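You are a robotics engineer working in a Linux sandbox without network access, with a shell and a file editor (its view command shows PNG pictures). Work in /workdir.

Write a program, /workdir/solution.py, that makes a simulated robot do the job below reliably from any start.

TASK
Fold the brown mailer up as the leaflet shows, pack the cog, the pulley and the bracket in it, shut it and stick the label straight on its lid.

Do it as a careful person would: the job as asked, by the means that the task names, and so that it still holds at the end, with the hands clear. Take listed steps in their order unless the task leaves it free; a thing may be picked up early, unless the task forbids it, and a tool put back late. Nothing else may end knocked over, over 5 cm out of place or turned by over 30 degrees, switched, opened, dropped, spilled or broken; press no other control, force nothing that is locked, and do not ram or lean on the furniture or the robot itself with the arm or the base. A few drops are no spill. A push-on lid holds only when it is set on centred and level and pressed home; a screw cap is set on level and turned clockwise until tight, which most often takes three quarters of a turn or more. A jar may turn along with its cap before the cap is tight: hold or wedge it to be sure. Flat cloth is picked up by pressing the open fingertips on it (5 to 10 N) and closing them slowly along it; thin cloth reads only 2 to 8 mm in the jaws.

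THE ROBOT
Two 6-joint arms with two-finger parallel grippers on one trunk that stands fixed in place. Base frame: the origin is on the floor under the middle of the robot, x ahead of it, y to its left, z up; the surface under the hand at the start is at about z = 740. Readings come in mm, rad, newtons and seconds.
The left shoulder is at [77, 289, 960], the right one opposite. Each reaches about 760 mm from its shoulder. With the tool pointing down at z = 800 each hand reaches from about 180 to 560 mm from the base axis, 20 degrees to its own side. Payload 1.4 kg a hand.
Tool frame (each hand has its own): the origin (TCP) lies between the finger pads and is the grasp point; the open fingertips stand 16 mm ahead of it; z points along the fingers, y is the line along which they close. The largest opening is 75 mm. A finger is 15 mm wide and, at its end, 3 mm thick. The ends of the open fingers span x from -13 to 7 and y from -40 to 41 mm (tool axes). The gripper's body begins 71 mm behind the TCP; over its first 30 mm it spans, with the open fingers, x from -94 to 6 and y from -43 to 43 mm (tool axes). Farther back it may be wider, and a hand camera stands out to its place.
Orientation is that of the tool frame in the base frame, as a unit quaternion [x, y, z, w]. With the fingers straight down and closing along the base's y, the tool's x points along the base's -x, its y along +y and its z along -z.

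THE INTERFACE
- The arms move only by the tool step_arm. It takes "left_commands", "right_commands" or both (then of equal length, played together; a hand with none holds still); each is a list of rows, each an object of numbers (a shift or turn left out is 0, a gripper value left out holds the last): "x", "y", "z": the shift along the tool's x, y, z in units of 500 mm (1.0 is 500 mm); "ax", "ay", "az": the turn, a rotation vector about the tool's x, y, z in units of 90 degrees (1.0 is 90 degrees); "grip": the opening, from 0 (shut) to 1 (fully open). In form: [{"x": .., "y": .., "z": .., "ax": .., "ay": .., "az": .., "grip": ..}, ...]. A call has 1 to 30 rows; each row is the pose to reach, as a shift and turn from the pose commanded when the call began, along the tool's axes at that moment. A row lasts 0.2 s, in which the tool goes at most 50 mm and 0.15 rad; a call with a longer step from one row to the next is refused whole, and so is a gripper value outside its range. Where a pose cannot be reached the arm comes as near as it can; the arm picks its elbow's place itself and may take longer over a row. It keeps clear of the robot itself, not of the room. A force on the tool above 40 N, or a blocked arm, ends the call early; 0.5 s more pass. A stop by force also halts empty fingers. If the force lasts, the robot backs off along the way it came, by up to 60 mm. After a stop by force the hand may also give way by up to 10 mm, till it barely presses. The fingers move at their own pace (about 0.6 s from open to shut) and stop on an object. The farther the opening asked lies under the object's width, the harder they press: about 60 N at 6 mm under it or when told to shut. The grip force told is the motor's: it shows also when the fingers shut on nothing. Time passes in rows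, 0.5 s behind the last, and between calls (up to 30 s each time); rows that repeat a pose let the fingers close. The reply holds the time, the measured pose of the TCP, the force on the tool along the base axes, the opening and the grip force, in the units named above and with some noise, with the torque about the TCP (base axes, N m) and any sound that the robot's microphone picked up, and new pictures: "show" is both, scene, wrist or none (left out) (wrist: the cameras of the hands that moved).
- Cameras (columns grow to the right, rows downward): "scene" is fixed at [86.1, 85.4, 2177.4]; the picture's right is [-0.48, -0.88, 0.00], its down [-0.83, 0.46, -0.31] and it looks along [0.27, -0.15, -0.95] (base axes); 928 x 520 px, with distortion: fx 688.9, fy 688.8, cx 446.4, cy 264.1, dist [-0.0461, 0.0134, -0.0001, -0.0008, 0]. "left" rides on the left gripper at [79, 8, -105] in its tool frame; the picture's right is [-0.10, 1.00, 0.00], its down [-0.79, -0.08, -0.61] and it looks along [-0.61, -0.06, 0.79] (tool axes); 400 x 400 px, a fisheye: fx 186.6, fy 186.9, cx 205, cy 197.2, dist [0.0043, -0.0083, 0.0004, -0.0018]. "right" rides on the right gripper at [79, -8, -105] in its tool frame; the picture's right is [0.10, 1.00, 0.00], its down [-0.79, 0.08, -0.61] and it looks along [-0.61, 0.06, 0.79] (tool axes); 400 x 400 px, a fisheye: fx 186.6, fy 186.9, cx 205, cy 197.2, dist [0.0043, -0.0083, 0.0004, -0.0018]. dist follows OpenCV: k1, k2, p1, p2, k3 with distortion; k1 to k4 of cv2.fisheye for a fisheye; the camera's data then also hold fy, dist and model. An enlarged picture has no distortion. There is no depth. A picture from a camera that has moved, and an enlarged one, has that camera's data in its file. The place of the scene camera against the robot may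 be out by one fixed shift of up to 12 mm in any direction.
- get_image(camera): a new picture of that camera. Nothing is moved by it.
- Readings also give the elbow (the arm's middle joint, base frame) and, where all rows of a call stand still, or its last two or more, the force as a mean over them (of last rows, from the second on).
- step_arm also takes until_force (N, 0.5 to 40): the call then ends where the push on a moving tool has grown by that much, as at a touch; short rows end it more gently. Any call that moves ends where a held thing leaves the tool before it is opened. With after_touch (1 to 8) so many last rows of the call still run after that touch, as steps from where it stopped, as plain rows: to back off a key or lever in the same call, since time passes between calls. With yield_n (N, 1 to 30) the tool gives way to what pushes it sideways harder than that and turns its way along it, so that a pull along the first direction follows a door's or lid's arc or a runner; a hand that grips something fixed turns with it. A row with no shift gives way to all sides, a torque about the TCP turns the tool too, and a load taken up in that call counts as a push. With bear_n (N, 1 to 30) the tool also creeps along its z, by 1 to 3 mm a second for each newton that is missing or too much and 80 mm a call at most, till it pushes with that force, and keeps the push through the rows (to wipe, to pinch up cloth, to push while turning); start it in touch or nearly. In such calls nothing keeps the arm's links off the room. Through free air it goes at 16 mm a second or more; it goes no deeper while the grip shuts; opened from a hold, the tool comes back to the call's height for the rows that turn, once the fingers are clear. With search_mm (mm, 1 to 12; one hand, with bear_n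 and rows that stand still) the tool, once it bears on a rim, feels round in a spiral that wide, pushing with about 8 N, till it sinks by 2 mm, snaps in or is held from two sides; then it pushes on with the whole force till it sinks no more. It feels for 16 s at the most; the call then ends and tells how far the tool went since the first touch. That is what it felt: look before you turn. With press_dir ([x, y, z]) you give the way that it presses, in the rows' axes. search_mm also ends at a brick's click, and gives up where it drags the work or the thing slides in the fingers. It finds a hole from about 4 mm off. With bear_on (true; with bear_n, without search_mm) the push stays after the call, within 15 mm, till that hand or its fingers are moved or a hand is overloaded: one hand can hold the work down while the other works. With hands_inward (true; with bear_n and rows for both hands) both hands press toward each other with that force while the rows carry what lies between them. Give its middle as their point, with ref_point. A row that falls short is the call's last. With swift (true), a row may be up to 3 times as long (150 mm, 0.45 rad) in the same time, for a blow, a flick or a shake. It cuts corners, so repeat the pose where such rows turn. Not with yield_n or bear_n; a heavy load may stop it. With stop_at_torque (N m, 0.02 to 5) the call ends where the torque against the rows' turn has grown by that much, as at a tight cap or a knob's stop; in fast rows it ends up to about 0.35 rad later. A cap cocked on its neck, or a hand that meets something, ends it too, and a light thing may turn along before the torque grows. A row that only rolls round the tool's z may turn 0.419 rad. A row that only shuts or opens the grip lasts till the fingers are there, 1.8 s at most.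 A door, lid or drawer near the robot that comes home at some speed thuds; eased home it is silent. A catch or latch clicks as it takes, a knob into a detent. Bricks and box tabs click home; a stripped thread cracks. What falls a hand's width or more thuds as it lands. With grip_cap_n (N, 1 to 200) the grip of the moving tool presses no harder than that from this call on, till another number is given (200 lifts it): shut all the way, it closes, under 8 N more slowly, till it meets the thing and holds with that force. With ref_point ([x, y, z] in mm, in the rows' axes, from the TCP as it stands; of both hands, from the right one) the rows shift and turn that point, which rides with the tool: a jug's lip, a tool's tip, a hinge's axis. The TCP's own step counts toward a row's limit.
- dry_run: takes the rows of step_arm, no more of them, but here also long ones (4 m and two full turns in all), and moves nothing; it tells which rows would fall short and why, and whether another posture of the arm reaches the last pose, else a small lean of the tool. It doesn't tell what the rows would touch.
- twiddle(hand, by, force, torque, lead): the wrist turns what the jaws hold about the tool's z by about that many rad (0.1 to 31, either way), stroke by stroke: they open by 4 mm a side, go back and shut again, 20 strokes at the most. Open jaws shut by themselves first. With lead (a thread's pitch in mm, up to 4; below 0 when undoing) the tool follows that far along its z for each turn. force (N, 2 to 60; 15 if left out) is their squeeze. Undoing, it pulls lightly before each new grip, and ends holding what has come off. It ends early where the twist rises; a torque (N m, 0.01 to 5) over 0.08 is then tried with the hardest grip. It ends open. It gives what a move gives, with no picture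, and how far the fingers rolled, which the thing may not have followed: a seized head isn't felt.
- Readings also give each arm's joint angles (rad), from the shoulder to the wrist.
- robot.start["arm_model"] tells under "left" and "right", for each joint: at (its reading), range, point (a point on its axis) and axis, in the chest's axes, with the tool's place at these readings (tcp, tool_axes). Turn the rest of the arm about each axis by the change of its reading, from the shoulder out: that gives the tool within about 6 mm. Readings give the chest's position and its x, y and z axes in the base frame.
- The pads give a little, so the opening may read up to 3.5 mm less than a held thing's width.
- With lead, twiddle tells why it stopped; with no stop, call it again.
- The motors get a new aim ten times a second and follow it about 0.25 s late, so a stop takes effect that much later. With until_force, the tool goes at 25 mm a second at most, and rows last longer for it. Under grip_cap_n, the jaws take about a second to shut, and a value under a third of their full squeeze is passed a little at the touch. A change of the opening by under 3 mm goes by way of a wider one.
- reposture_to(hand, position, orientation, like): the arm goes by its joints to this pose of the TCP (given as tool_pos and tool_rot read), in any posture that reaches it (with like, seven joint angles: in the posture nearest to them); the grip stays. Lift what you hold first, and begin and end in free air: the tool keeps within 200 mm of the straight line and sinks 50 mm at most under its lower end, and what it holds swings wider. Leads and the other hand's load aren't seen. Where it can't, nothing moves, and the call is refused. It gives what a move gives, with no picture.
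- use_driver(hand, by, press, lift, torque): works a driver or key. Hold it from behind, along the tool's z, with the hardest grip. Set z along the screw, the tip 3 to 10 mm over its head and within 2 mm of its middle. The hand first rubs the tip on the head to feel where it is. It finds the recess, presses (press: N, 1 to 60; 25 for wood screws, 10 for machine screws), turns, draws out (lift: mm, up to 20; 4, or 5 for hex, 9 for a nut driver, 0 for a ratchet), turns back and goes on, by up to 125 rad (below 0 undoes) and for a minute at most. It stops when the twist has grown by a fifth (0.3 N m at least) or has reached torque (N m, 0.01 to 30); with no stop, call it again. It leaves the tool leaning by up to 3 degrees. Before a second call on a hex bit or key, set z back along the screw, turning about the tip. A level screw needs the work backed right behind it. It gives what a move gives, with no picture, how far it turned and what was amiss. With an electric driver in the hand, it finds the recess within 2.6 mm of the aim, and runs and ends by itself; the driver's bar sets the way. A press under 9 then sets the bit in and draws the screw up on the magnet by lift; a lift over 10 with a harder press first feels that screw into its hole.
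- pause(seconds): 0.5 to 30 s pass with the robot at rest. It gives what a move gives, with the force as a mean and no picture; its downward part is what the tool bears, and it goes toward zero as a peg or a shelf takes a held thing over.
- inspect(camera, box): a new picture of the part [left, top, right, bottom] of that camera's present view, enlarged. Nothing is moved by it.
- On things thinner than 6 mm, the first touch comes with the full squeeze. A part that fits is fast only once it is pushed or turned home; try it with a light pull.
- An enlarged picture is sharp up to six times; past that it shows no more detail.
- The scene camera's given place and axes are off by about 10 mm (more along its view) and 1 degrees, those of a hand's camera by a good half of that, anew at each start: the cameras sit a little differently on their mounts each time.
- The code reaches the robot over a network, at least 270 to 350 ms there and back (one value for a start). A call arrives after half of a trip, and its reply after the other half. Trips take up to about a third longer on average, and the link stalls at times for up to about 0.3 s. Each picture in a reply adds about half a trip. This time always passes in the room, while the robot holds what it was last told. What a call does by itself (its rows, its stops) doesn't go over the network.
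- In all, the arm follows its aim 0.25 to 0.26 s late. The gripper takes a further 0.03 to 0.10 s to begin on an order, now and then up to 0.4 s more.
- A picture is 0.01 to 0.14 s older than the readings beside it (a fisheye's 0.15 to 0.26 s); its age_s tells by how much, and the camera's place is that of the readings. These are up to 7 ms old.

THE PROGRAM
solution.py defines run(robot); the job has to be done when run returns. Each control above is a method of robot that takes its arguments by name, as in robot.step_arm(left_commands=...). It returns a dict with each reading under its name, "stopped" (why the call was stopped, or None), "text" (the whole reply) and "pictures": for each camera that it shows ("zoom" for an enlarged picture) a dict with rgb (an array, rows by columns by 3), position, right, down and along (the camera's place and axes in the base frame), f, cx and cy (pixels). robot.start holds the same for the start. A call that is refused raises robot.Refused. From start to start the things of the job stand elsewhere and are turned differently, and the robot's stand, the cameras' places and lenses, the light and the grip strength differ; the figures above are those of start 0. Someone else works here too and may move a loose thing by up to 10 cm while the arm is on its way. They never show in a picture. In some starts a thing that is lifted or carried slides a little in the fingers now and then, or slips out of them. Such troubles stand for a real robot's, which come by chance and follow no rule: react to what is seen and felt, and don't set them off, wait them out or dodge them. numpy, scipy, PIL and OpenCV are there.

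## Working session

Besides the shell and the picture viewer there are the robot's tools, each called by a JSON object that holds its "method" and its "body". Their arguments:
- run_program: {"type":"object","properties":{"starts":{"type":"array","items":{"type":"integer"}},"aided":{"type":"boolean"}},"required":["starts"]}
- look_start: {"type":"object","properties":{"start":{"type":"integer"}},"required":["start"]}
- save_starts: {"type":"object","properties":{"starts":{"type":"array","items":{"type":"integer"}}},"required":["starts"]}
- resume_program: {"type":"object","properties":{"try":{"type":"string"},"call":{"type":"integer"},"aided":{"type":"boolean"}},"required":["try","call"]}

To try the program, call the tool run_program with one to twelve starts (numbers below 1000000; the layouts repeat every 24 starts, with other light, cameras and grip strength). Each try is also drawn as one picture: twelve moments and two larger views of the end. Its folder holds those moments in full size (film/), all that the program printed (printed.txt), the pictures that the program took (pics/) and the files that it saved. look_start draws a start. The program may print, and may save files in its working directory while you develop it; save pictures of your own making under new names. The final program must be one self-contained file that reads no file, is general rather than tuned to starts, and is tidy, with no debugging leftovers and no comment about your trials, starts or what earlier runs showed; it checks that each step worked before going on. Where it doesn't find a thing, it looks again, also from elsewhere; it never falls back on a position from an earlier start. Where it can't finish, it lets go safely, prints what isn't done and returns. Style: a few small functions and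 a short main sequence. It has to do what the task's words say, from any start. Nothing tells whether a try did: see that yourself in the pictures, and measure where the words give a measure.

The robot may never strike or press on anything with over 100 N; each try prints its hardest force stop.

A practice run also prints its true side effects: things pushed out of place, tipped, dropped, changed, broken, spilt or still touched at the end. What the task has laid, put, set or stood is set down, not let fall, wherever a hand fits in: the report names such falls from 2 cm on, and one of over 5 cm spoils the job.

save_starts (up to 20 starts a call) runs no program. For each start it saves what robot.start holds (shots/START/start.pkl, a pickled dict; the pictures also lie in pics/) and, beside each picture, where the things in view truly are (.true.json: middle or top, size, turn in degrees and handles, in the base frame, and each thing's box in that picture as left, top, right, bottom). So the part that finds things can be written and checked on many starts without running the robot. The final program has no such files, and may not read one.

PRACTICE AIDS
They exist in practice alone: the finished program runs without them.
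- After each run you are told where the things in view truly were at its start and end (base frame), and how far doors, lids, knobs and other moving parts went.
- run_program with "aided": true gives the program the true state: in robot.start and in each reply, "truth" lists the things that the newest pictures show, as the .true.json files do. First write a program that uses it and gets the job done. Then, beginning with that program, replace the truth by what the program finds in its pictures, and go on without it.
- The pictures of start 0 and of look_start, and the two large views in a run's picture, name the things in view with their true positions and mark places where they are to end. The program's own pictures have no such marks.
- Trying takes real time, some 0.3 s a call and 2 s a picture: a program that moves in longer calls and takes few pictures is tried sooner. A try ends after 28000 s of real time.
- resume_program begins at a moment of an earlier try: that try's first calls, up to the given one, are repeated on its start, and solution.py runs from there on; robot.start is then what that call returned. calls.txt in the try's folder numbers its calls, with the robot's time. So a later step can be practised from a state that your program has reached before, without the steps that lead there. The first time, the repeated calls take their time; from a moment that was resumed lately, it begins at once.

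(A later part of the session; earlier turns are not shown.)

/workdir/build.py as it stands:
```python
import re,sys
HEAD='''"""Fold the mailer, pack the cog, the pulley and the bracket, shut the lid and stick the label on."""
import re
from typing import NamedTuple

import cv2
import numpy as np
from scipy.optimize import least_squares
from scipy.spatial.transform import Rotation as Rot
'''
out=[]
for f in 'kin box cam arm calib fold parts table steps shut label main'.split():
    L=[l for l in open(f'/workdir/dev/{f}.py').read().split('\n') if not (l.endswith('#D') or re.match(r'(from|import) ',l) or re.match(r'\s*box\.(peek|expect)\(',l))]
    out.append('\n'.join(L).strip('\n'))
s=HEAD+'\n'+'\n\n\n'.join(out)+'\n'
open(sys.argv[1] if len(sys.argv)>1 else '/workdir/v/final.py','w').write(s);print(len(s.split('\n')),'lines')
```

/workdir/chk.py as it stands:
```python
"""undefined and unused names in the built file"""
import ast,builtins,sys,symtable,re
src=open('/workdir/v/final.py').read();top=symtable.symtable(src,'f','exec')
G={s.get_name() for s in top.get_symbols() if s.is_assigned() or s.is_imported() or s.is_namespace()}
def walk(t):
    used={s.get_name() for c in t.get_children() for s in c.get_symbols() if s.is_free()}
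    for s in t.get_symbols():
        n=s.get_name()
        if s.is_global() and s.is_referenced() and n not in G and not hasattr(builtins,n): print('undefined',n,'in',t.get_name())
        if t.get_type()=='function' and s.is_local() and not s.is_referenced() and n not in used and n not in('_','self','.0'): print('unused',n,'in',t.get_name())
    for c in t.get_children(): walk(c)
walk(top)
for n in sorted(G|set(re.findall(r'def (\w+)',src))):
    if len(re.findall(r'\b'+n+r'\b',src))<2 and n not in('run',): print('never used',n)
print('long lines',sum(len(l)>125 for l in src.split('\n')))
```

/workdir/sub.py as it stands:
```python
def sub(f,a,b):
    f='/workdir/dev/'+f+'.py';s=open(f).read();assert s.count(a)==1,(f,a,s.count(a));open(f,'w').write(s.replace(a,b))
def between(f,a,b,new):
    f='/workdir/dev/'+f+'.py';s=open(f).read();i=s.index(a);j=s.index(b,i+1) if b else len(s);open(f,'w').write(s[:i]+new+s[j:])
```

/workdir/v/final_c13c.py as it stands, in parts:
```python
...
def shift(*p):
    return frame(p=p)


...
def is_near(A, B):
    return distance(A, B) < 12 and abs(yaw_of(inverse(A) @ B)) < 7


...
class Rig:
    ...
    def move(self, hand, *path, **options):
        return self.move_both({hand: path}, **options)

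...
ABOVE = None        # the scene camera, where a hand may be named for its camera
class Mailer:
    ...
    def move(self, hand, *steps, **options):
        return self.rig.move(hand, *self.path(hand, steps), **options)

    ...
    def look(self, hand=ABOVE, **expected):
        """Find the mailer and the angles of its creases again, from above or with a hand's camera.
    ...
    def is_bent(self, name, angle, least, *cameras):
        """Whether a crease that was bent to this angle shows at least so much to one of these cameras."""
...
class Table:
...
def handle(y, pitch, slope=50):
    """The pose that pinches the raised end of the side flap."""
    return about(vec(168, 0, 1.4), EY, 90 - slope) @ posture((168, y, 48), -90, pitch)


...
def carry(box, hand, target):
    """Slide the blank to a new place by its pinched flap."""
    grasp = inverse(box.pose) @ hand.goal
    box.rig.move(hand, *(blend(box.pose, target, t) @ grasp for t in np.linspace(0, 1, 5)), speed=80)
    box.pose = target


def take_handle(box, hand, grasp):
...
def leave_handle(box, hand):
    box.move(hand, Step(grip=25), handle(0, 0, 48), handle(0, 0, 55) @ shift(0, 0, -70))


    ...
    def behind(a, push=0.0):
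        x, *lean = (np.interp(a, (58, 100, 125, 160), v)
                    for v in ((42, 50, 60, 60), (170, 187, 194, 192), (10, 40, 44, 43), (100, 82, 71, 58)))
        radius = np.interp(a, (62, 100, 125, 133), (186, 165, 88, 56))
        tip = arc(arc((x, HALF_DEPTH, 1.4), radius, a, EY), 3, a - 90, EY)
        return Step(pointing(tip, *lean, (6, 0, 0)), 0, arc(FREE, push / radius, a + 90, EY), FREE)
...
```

```bash
cd /workdir; grep -n "def overbend_back" -A60 dev/steps.py; grep -n "def is_near" -A10 dev/*.py; grep -n "overbend_back" dev/*.py
```

```text
163:def overbend_back(box):
164-    """Push the back wall far past upright from behind, so that it springs back to about a right angle."""
165-    left, right = box.rig.hands
166-    def behind(a, push=0.0):
167-        x, *lean = (np.interp(a, (58, 100, 125, 160), v)
168-                    for v in ((42, 50, 60, 60), (170, 187, 194, 192), (10, 40, 44, 43), (100, 82, 71, 58)))
169-        radius = np.interp(a, (62, 100, 125, 133), (186, 165, 88, 56))
170-        tip = arc(arc((x, HALF_DEPTH, 1.4), radius, a, EY), 3, a - 90, EY)
171-        return Step(pointing(tip, *lean, (6, 0, 0)), 0, arc(FREE, push / radius, a + 90, EY), FREE)
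172-    if not left.holds_card():
173-        leave_handle(box, left)
174-        take_handle(box, left, handle(0, 0))
175-    start = behind(53).pose
176-    box.move(right, shift(130, -130, 60) @ start, shift(115, 0, 0) @ start)
177-    box.expect(check=0)
178-    tip_over(box, left, handle(0, 0), 0, -30)
179-    box.peek('tilted')
180-    box.move(right, start, behind(60))
181-    tip_over(box, left, handle(0, 0), -30, 0)
182-    box.peek('flat')
183-    for a0, a1 in ((62, 100), (100, 125), (125, 133), (133, 146), (146, 152)):
184-        steps = [behind(a, np.interp(a, (50, 85, 133, 146, 152), (0, 220, 220, 550, 750))) for a in sweep(a0, a1)]
185-        against_handle(box, steps, speed=100)
186-        box.peek(a1, right, (0, 60, 0), (6, 0, 0), back=a1)
187-    against_handle(box, [behind(a, np.interp(a, (85, 150), (0, 150))) for a in sweep(150, 72, 6)])
188-    box.expect(check=1, back=87)
189-    box.move(right, shift(100, 0, 20) @ behind(72).pose, shift(190, 0, 150) @ FLOOR_HOLD)
190-    return box.is_bent('back', 82, 62, ABOVE, right)
191-
192-
193-def overbend_front(box):
194-    """Hook the front wall far past upright, so that it springs back to about a right angle."""
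195-    left, right = box.rig.hands
196-    def hook(a, push=0.0):
197-        tip = arc(arc((55, -HALF_DEPTH, 0), WALL, a, -EY), -13, max(a, 70), -EY)
198-        return Step(posture(tip, 0, 25, 20, (0, 22, 0)), 44, arc(FREE, push, a + 90 + max(0, 45 - a), -EY))
199-    box.press(right, REAR_HOLD, 0, HOLD, 60)
200-    leave_handle(box, left)
201-    box.look()
202-    box.move(left, Step(shift(0, -20, 60) @ hook(25).pose, 44), shift(0, -10, 0) @ hook(25).pose)
203-    box.expect(check=0)
204-    box.move(left, *(hook(a, np.interp(a, (25, 58, 140), (0, 4, 6.5))) for a in sweep(25, 140)), speed=60)
205-    box.peek('hook', left, part=(0, 22, 0), front=140)
206-    for a, f in ((148, 11), (153, 14)):
207-        box.move(left, hook(a, f), speed=60)
208-        box.peek('hook', left, part=(0, 22, 0))
209-    box.move(left, *(hook(a, np.interp(a, (80, 140), (0, 5))) for a in sweep(140, 76)), shift(0, -3, 60) @ hook(76).pose)
210-    box.expect(check=1, front=84)
211-    box.folds.update({'left front ear': -15, 'right front ear': -15})
212-    bent = box.is_bent('front', 81, 58, ABOVE, left)
213-    take_handle(box, left, handle(0, 0))
214-    box.release(right, 100)
215-    return bent
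216-
217-
218-def fold_ear(box, hand, side, attempt):
219-    """Push an ear of the back wall (side 1) or of the front wall (side -1) well into the box, farther and harder at
220-    each attempt. Tells whether it stays in far enough not to jam the side wall."""
221-    name = hand.name + (' back ear' if side > 0 else ' front ear')
222-    leans = ((168, 165), (33, 40), (-34, -32)) if side > 0 else ((155, 180), (42, 48), (-25, -22))
223-    def at(a, push=0.0):
dev/kin.py:93:def is_near(A, B):
dev/kin.py-94-    return distance(A, B) < 12 and abs(yaw_of(inverse(A) @ B)) < 7
dev/kin.py-95-
dev/kin.py-96-
dev/kin.py-97-def wrap(degrees, period=360.0):
dev/kin.py-98-    return (degrees + period / 2) % period - period / 2
dev/kin.py-99-
dev/kin.py-100-
dev/kin.py-101-# ---------------------------------------------------------------- arm kinematics
dev/kin.py-102-Q_REST = vec(0, 0, np.pi / 2, np.pi / 2, np.pi / 2, 0)
dev/kin.py-103-Q_LOW = vec(-2.583, -1.536, 0.42, -1.536, 0.035, -2.059)
dev/main.py:58:    repeat('the back wall does not stay up', overbend_back, box)
dev/steps.py:163:def overbend_back(box):
dev/steps_old1.py:97:def overbend_back(box, top=142):
```

```bash
cd /workdir; cat dev/main.py; grep -n "^def \|^class " dev/steps.py
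```

```text
from label import *

# ---------------------------------------------------------------- the job
def find_blank(rig):
    """The flat mailer's pose, seen from above or else with a hand's camera."""
    middle = table_pose(470, 0)
    for hand in (ABOVE, *rig.hands):
        view = glance(rig, hand, (330, 90 * hand.side, TABLE + 250)) if hand else rig.scene_view()
        chart = Chart(view, middle, 500, 5)
        blank, mean = chart.match(chart.of(card_map(view, middle)), faces_of({}), middle, range(0, 360, 3))
        if mean > 0.6:
            return blank
    raise Failed('the flat mailer is not to be seen')


def measure(box, count):
    for _ in attempts('the flat mailer cannot be measured'):
        try:
            box.pose = calibrate(box.rig, find_blank(box.rig), count)
            note('G', box.pose)  #D
            return
        except Failed as trouble:
            note(trouble)  #D
            print(f'Looking again: {trouble}.')


def survey(box):
    rig = box.rig
    for hand in rig.hands:
        park(rig, hand)
    measure(box, 6)
    box.table = Table(rig.scene_view(), box.pose, find_parts(rig, PARTS).values(), find_label(rig))
    note('table', box.table.front, box.table.left, box.table.flat[:2, 3], box.table.upright[:2, 3])  #D


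def lay_out(box):
    """Clear the parts out of the way and slide the flat blank to where both hands reach it well."""
    make_ready(box.rig, list(PARTS), box.table)
    bring_blank(box, box.table.flat)
    for hand in box.rig.hands:
        rise(box.rig, hand)
    measure(box, len(VIEWPOINTS))
    make_ready(box.rig, list(PARTS), box.table)


def crease_walls(box):
    for hand in box.rig.hands:
        beside(box, hand)
    box.folds = dict.fromkeys(box.folds, 0.0)
    box.look()
    start_walls(box)
    carry(box, box.rig.left, box.table.upright)
    box.look()


def raise_walls(box):
    repeat('the front wall does not stay up', overbend_front, box)
    repeat('the back wall does not stay up', overbend_back, box)
    leave_handle(box, box.rig.left)
    box.move(box.rig.left, posture((200, -20, 130), -90, 20))
    box.look()


def right_side(box):
    make_side(box, box.rig.right, box.rig.left)
    box.look(front=86, back=88)


def left_side(box):
    make_side(box, box.rig.left, box.rig.right)
    box.look(front=88, back=88)
    seat_side(box, box.rig.right)
    for hand in box.rig.hands:
        rise(box.rig, hand)


def let_go(rig):
    """Set down what the hands hold, open them and take them out of the way."""
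    for hand in rig.hands:
        try:
            rig.move(hand, Step(push=FREE), speed=60)
            if hand.opening > hand.grip + 4:
                low = shift(0, 0, min(0, TABLE + 8 - hand.goal[2, 3])) @ hand.goal
                rig.move(hand, low, speed=40, loose=False, until_force=6)
            rig.move(hand, Step(grip=min(OPEN, hand.opening + 20)), Step(), Step())
            rig.move(hand, hand.goal @ shift(0, 0, -70), speed=60)
            rise(rig, hand)
        except (Failed, rig.robot.Refused) as trouble:
            print(f'The {hand.name} hand stays where it is: {trouble}.')


JOB = (
    (survey, 'finding the things'),
    (lay_out, 'laying the flat mailer ready'),
    (crease_walls, 'creasing the front and back walls'),
    (raise_walls, 'standing them up'),
    (right_side, 'rolling and locking the right wall'),
    (left_side, 'rolling and locking the left wall'),
    (pack, 'packing the pulley, the cog and the bracket'),
    (fold_flaps, 'folding the flaps of the lid'),
    (shut_lid, 'shutting the lid'),
    (stick_label, 'sticking the label on'),
)


def run(robot):
    box = Mailer(Rig(robot))
    for i, (step, _) in enumerate(JOB):
        try:
            step(box)
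        except (Failed, robot.Refused) as trouble:
            let_go(box.rig)
            print(f'Stopped because {trouble}. Not done: {"; ".join(what for _, what in JOB[i:])}.')
            return
    print('The mailer is folded, packed, shut and labelled.')
PHASES = [step for step, _ in JOB]  #D
10:def handle(y, pitch, slope=50):
15:def regrip(box, hand, pose):
21:def scoop_flap(box, hand, helper):
36:def lift_flap(box, hand, helper):
53:def tipped(angle):
58:def tip_over(box, hand, grasp, first, last):
62:def carry(box, hand, target):
69:def take_handle(box, hand, grasp):
79:def leave_handle(box, hand):
83:def start_front(box):
99:def start_back(box):
119:def retake_flap(box, **expected):
132:def start_walls(box):
152:def against_handle(box, steps, **options):
163:def overbend_back(box):
193:def overbend_front(box):
218:def fold_ear(box, hand, side, attempt):
241:def raise_side(box, hand):
253:def straddle(x, z, opening, tilt, push=FREE, lean=27, y=-12):
257:def palm(opening, force):
263:def roll_side(box, hand):
278:def front_hold(height, angle=90):
282:def hold_front(box, hand, station=None, angle=90, force=13):
296:def leave_front(box, hand):
301:def behind_lid(a, push=0.0):
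305:def hold_back(box, hand):
313:def leave_back(box, hand):
318:def press_home(box, hand):
332:def lock_side(box, hand, helper):
346:def leave_side(box, hand):
351:def seat_side(box, hand):
358:def make_side(box, hand, helper):
```

```bash
cd /workdir; sed -n 1,162p dev/steps.py; grep -n "def is_bent" -A25 dev/box.py; grep -n "def repeat" -B12 -A12 dev/*.py | head -60
```

```text
from table import *

FLOOR_HOLD = pointing((33, 0, 3), 178, 62, 0, (6, 0, 0))
REAR_HOLD = pointing((44, 28, 3), 190, 62, 0, (6, 0, 0))
FLAP_HOLD = posture((-143, 0, 3), -82, 12, -43, (6, 0, 0))
HOLD = 19.0
SIDE_PANELS = ('outer', 'top', 'inner', 'front ear', 'back ear')


def handle(y, pitch, slope=50):
    """The pose that pinches the raised end of the side flap."""
    return about(vec(168, 0, 1.4), EY, 90 - slope) @ posture((168, y, 48), -90, pitch)


def regrip(box, hand, pose):
    """Shift the fingers along the flap. Tells whether they still hold it."""
    box.move(hand, Step(grip=12), pose, *SHUT)
    return hand.holds_card()


def scoop_flap(box, hand, helper):
    """Bend a flat side flap up by pressing a finger against its edge, then reach under its end and pinch it."""
    def edge(angle, radius, push=FREE, opening=44):
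        return Step(posture(arc((166, 0, 0), radius, angle, EX), -90, 0, -9, (0, -opening / 2, 0)), opening, push)
    box.move(hand, edge(15, 82))
    box.move(hand, edge(0, 77), edge(0, 77, -3 * EZ), edge(0, 69.5, -3 * EZ), speed=40)
    box.move_both({hand: [Step(push=(-9, 0, -3))], helper: [Step(push=(-5, 0, -16))]}, speed=40)
    rising = [edge(a, 69.5, -arc(FREE, 9 * min(1, (95 - a) / 50), max(0, a - 10), EX)) for a in sweep(5, 68)]
    box.move(hand, *rising, edge(58, 72), speed=60)
    box.move_both({hand: [edge(30, 80), edge(5, 78), edge(7, 58)], helper: [Step(push=-15 * EZ)]}, speed=100)
    box.peek('under', hand, part=(0, -22, 0))
    box.move(hand, *(edge(a, 52) for a in sweep(15, 65)), edge(76, 52, -2 * EX, 22), Step(handle(0, 0, 76), 12, FREE),
             *SHUT, speed=60)


def lift_flap(box, hand, helper):
    """While the helper holds a side flap down, take its end and start both its creases, so that it stays up as a handle."""
    box.expect(check=0)
    for _ in attempts(f'the {hand.name} flap does not come up', 5):
        box.move_both({hand: [Step(posture((220, 0, 90), -90), 44)], helper: [Step(shift(120, 0, 90) @ FLAP_HOLD, 0)]})
        box.press(helper, FLAP_HOLD, 0, 14)
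        if box.has_stayed():
            scoop_flap(box, hand, helper)
            if hand.holds_card():
                break
        box.release(helper)
        box.look()
    box.move(hand, *(Step(shift(-2, 0, 4) @ handle(0, 0, a), None, (-4, 0, 8)) for a in (76, 86)), speed=60)
    box.move(hand, Step(push=FREE), *(handle(0, 0, a) for a in sweep(85, 50)))
    box.expect(**{hand.name + '_top': 20, hand.name + '_inner': 25})


def tipped(angle):
    """The floor tipped up about its back crease (above 0) or its front crease (below 0)."""
    return about(vec(0, np.copysign(HALF_DEPTH, angle), CARD / 2), -EX, angle)


def tip_over(box, hand, grasp, first, last):
    box.move(hand, *(tipped(a) @ grasp for a in sweep(first, last)), speed=80)


def carry(box, hand, target):
    """Slide the blank to a new place by its pinched flap."""
    grasp = inverse(box.pose) @ hand.goal
    box.rig.move(hand, *(blend(box.pose, target, t) @ grasp for t in np.linspace(0, 1, 5)), speed=80)
    box.pose = target


def take_handle(box, hand, grasp):
    for _ in attempts(f'the {hand.name} flap cannot be pinched'):
        box.move(hand, Step(handle(0, 0, 55) @ shift(0, 0, -70), 40), handle(0, 0, 45) @ shift(0, 0, -30))
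        box.move(hand, handle(0, 0, 45), Step(grip=15), grasp, *SHUT, speed=80)
        if hand.holds_card():
            return
        leave_handle(box, hand)
        box.look(**{hand.name + '_inner': 32})


def leave_handle(box, hand):
    box.move(hand, Step(grip=25), handle(0, 0, 48), handle(0, 0, 55) @ shift(0, 0, -70))


def start_front(box):
    """The right hand holds the front wall down, the left one tips the floor up by its flap. Tells whether it bent."""
    left, right = box.rig.hands
    grasp = handle(5, -20)
    if not regrip(box, left, grasp):
        return False
    box.release(right, 30)
    box.press(right, posture((30, -85, 3), 0, 25, 5, (6, 0, 0)), 0, HOLD)
    tip_over(box, left, grasp, 0, -58)
    bent = left.holds_card()
    tip_over(box, left, grasp, -58, -30)
    box.release(right, 100)
    tip_over(box, left, grasp, -30, 0)
    return bent


def start_back(box):
    """The same for the back wall, in two strokes."""
    left, right = box.rig.hands
    box.press(right, posture((55, 111, 3), 0, 35, 0, (6, 0, 0)), 0, HOLD, 60)
    held, bent = regrip(box, left, handle(-20, 38)), False
    for grasp, first, top, rest, then in ((handle(-20, 38), 0, 60, 30, handle(-20, 80)),
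                                          (handle(-20, 80), 30, 88, 46, handle(0, 20))):
        if held:
            tip_over(box, left, grasp, first, top)
            bent = first > 0 and left.holds_card()
            tip_over(box, left, grasp, top, rest)
            if rest in getattr(box, 'SLIP', [])[:1]: box.SLIP.pop(0); box.move(left, Step(grip=14), tipped(rest) @ grasp @ shift(0, 0, -45), tipped(rest) @ then @ shift(0, 0, -35), *SHUT); held = False; continue  #D
            held = regrip(box, left, tipped(rest) @ then)
    box.release(right, 20)
    box.move(right, posture((220, 113, 60), 0, 35, 0), shift(190, 0, 150) @ FLOOR_HOLD)
    if held:
        tip_over(box, left, handle(0, 20), 46, -4)
    return bent


def retake_flap(box, **expected):
    """After the left flap has slipped from the fingers, press the floor flat and take the flap again."""
    left, right = box.rig.hands
    box.rig.move(left, Step(grip=25), left.goal @ shift(0, 0, -40))
    box.move(left, handle(0, 0, 55) @ shift(0, 0, -90))
    box.release(right, 30)
    box.press(right, FLOOR_HOLD, 0, 10, 70)
    box.look(**expected)
    take_handle(box, left, handle(0, 20))
    box.release(right, 60)
    box.move(right, shift(190, 0, 150) @ FLOOR_HOLD)


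def start_walls(box):
    """Bend both side flaps up as handles, then start the front and back creases."""
    left, right = box.rig.hands
    lift_flap(box, right, left)
    leave_handle(box, right)
    box.release(left, 60)
    box.look(right_top=12, right_inner=32)
    lift_flap(box, left, right)
    box.folds.update({'left top': 10, 'left inner': 38})
    for start, name, angle in ((start_front, 'front', 26), (start_back, 'back', 36)):
        for _ in attempts('the side flap keeps slipping from the fingers'):
            bent = start(box)
            expected = {name: angle if bent else 10}
            if not left.holds_card():
                retake_flap(box, **expected)
            box.look(**expected)
            if bent:
                break


def against_handle(box, steps, **options):
    """The right hand pushes along the box's depth, and the left one, on the flap, takes the counter force."""
    left, right = box.rig.hands
    grasp, counter = handle(0, 0), []
    for step in steps:
        (x, y, z), (_, along, down) = apply(step.pose, step.part), step.push
        height = max(0, z + down * (HALF_DEPTH - y * np.sign(along)) / max(abs(along), 0.1))
        counter.append(Step(grasp, None, (0, -along * min(1, 0.4 + height / 40), 0), apply(inverse(grasp), (-x, y, height))))
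    box.move_both({right: steps, left: counter}, **options)


dev/arm.py-18-
dev/arm.py-19-def require(condition, trouble):
dev/arm.py-20-    if not condition:
dev/arm.py-21-        raise Failed(trouble)
dev/arm.py-22-
dev/arm.py-23-
dev/arm.py-24-def attempts(trouble, count=3):
dev/arm.py-25-    """Counts the attempts at a step. A loop that uses them all up has failed."""
dev/arm.py-26-    yield from range(count)
dev/arm.py-27-    raise Failed(trouble)
dev/arm.py-28-
dev/arm.py-29-
dev/arm.py:30:def repeat(trouble, step, *arguments):
dev/arm.py-31-    """Take a step till it tells that it has worked."""
dev/arm.py-32-    for _ in attempts(trouble):
dev/arm.py-33-        if step(*arguments):
dev/arm.py-34-            return
dev/arm.py-35-
dev/arm.py-36-
dev/arm.py-37-def gravity_torques(hand, q):
dev/arm.py-38-    points, axes, tips = chain(hand, q)
dev/arm.py-39-    centres = np.array([points[0], (points[1] + points[2]) / 2, (points[2] + points[3]) / 2, points[4], points[5],
dev/arm.py-40-                        apply(tips, (-44, 0, -85))])
dev/arm.py-41-    weights = vec(0, 1.47, 0.98, 0.47, 0.4, 0.75) * 9.81e-3
dev/arm.py-42-    arms = np.array([weights[j:] @ (centres[j:] - points[j]) for j in range(6)])
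```

```bash
cd /workdir; grep -n "def is_bent" -A22 dev/*.py | grep -v _old; grep -n "def has_stayed" -A12 dev/*.py| grep -v _old; grep -n "    def look" -A32 dev/fold.py
```

```text
dev/fold.py:173:    def is_bent(self, name, angle, least, *cameras):
dev/fold.py-174-        """Whether a crease that was bent to this angle shows at least so much to one of these cameras."""
dev/fold.py-175-        for camera in cameras:
dev/fold.py-176-            self.look(camera, **{name: angle})
dev/fold.py-177-            if self.folds[name] > least:
dev/fold.py-178-                return True
dev/fold.py-179-        return False
dev/fold.py:167:    def has_stayed(self):
dev/fold.py-168-        """Look again, and tell whether the mailer is still where it was thought to be."""
dev/fold.py-169-        before = self.pose
dev/fold.py-170-        self.look()
dev/fold.py-171-        return is_near(self.pose, before)
dev/fold.py-172-
dev/fold.py-173-    def is_bent(self, name, angle, least, *cameras):
dev/fold.py-174-        """Whether a crease that was bent to this angle shows at least so much to one of these cameras."""
dev/fold.py-175-        for camera in cameras:
dev/fold.py-176-            self.look(camera, **{name: angle})
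dev/fold.py-177-            if self.folds[name] > least:
dev/fold.py-178-                return True
dev/fold.py-179-        return False
139:    def look(self, hand=ABOVE, **expected):
140-        """Find the mailer and the angles of its creases again, from above or with a hand's camera.
141-        The creases named have been bent to about the given angles."""
142-        def track(camera, pose):
143-            near = surroundings(pose, self.folds, 40)
144-            view = self.rig.hand_view(camera, near) if camera else self.rig.scene_view(near)
145-            return Tracker(view).find(pose, self.folds, bent)
146-        bent = {name.replace('_', ' '): angle for name, angle in expected.items()}
147-        self.folds.update(bent)
148-        fits = [track(hand, self.pose)]
149-        if fits[0][2] < 0.68:
150-            fits.append(track(ABOVE, self.search()))
151-        for other in self.rig.hands:
152-            pose, _, share = max(fits, key=lambda fit: fit[2])
153-            if share <= 0.55 and other is not hand and other.faces(pose):
154-                fits.append(track(other, pose))
155-                note('extra look', share, fits[-1][2])  #D
156-        pose, folds, share = max(fits, key=lambda fit: fit[2])
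157-        self.seen = share  #D
158-        require(share > (0.42 if is_near(pose, self.pose) else 0.55), 'the mailer is not to be seen as it should be')
159-        self.pose, self.folds = pose, folds
160-
161-    def search(self):
162-        """Where the mailer's shape best covers the card that shows from above, well round its last place."""
163-        view = self.rig.scene_view(surroundings(self.pose, self.folds, 130))
164-        chart = Chart(view, self.pose, 480, 3)
165-        return chart.match(chart.of(card_map(view, self.pose)), faces_of(self.folds), self.pose, range(-48, 49, 3), 2e-4)[0]
166-
167-    def has_stayed(self):
168-        """Look again, and tell whether the mailer is still where it was thought to be."""
169-        before = self.pose
170-        self.look()
171-        return is_near(self.pose, before)
```

```bash
cd /workdir; python - <<'E'
from sub import *
sub('steps', """    start = behind(53).pose
    box.move(right, shift(130, -130, 60)""", """    station, start = box.pose, behind(53).pose
    box.move(right, shift(130, -130, 60)""")
sub('steps', """    return box.is_bent('back', 82, 62, ABOVE, right)
""", """    bent = box.is_bent('back', 82, 62, ABOVE, right)
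    if is_near(box.pose, station):
        return bent
    bring_back(box, station)
    return False
""")
sub('steps', """def overbend_back(box):
""", '''def bring_back(box, station):
    """After the mailer has slid away under a push, take its left flap anew and return it to its place."""
    left = box.rig.left
    leave_handle(box, left)
    box.look()
    take_handle(box, left, handle(0, 0))
    carry(box, left, station)
    box.look()


def overbend_back(box):
''')
E
python build.py; python chk.py | grep -v unused; python build.py /workdir/solution.py; cp solution.py v/final_c14.py; diff v/final_c13c.py solution.py; python -c "
import importlib.util as u
s=u.spec_from_file_location('s','/workdir/solution.py'); m=u.module_from_spec(s); s.loader.exec_module(m); print('ok', m.run)"; python -m pyflakes solution.py 2>&1 | head
```

```text
2100 lines
long lines 0
2100 lines
1459a1460,1469
> def bring_back(box, station):
>     """After the mailer has slid away under a push, take its left flap anew and return it to its place."""
>     left = box.rig.left
>     leave_handle(box, left)
>     box.look()
>     take_handle(box, left, handle(0, 0))
>     carry(box, left, station)
>     box.look()
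> 
> 
1472c1482
<     start = behind(53).pose
---
>     station, start = box.pose, behind(53).pose
1482c1492,1496
<     return box.is_bent('back', 82, 62, ABOVE, right)
---
>     bent = box.is_bent('back', 82, 62, ABOVE, right)
>     if is_near(box.pose, station):
>         return bent
>     bring_back(box, station)
>     return False
ok <function run at 0x7f46f13accc0>
python3.13: No module named pyflakes
```

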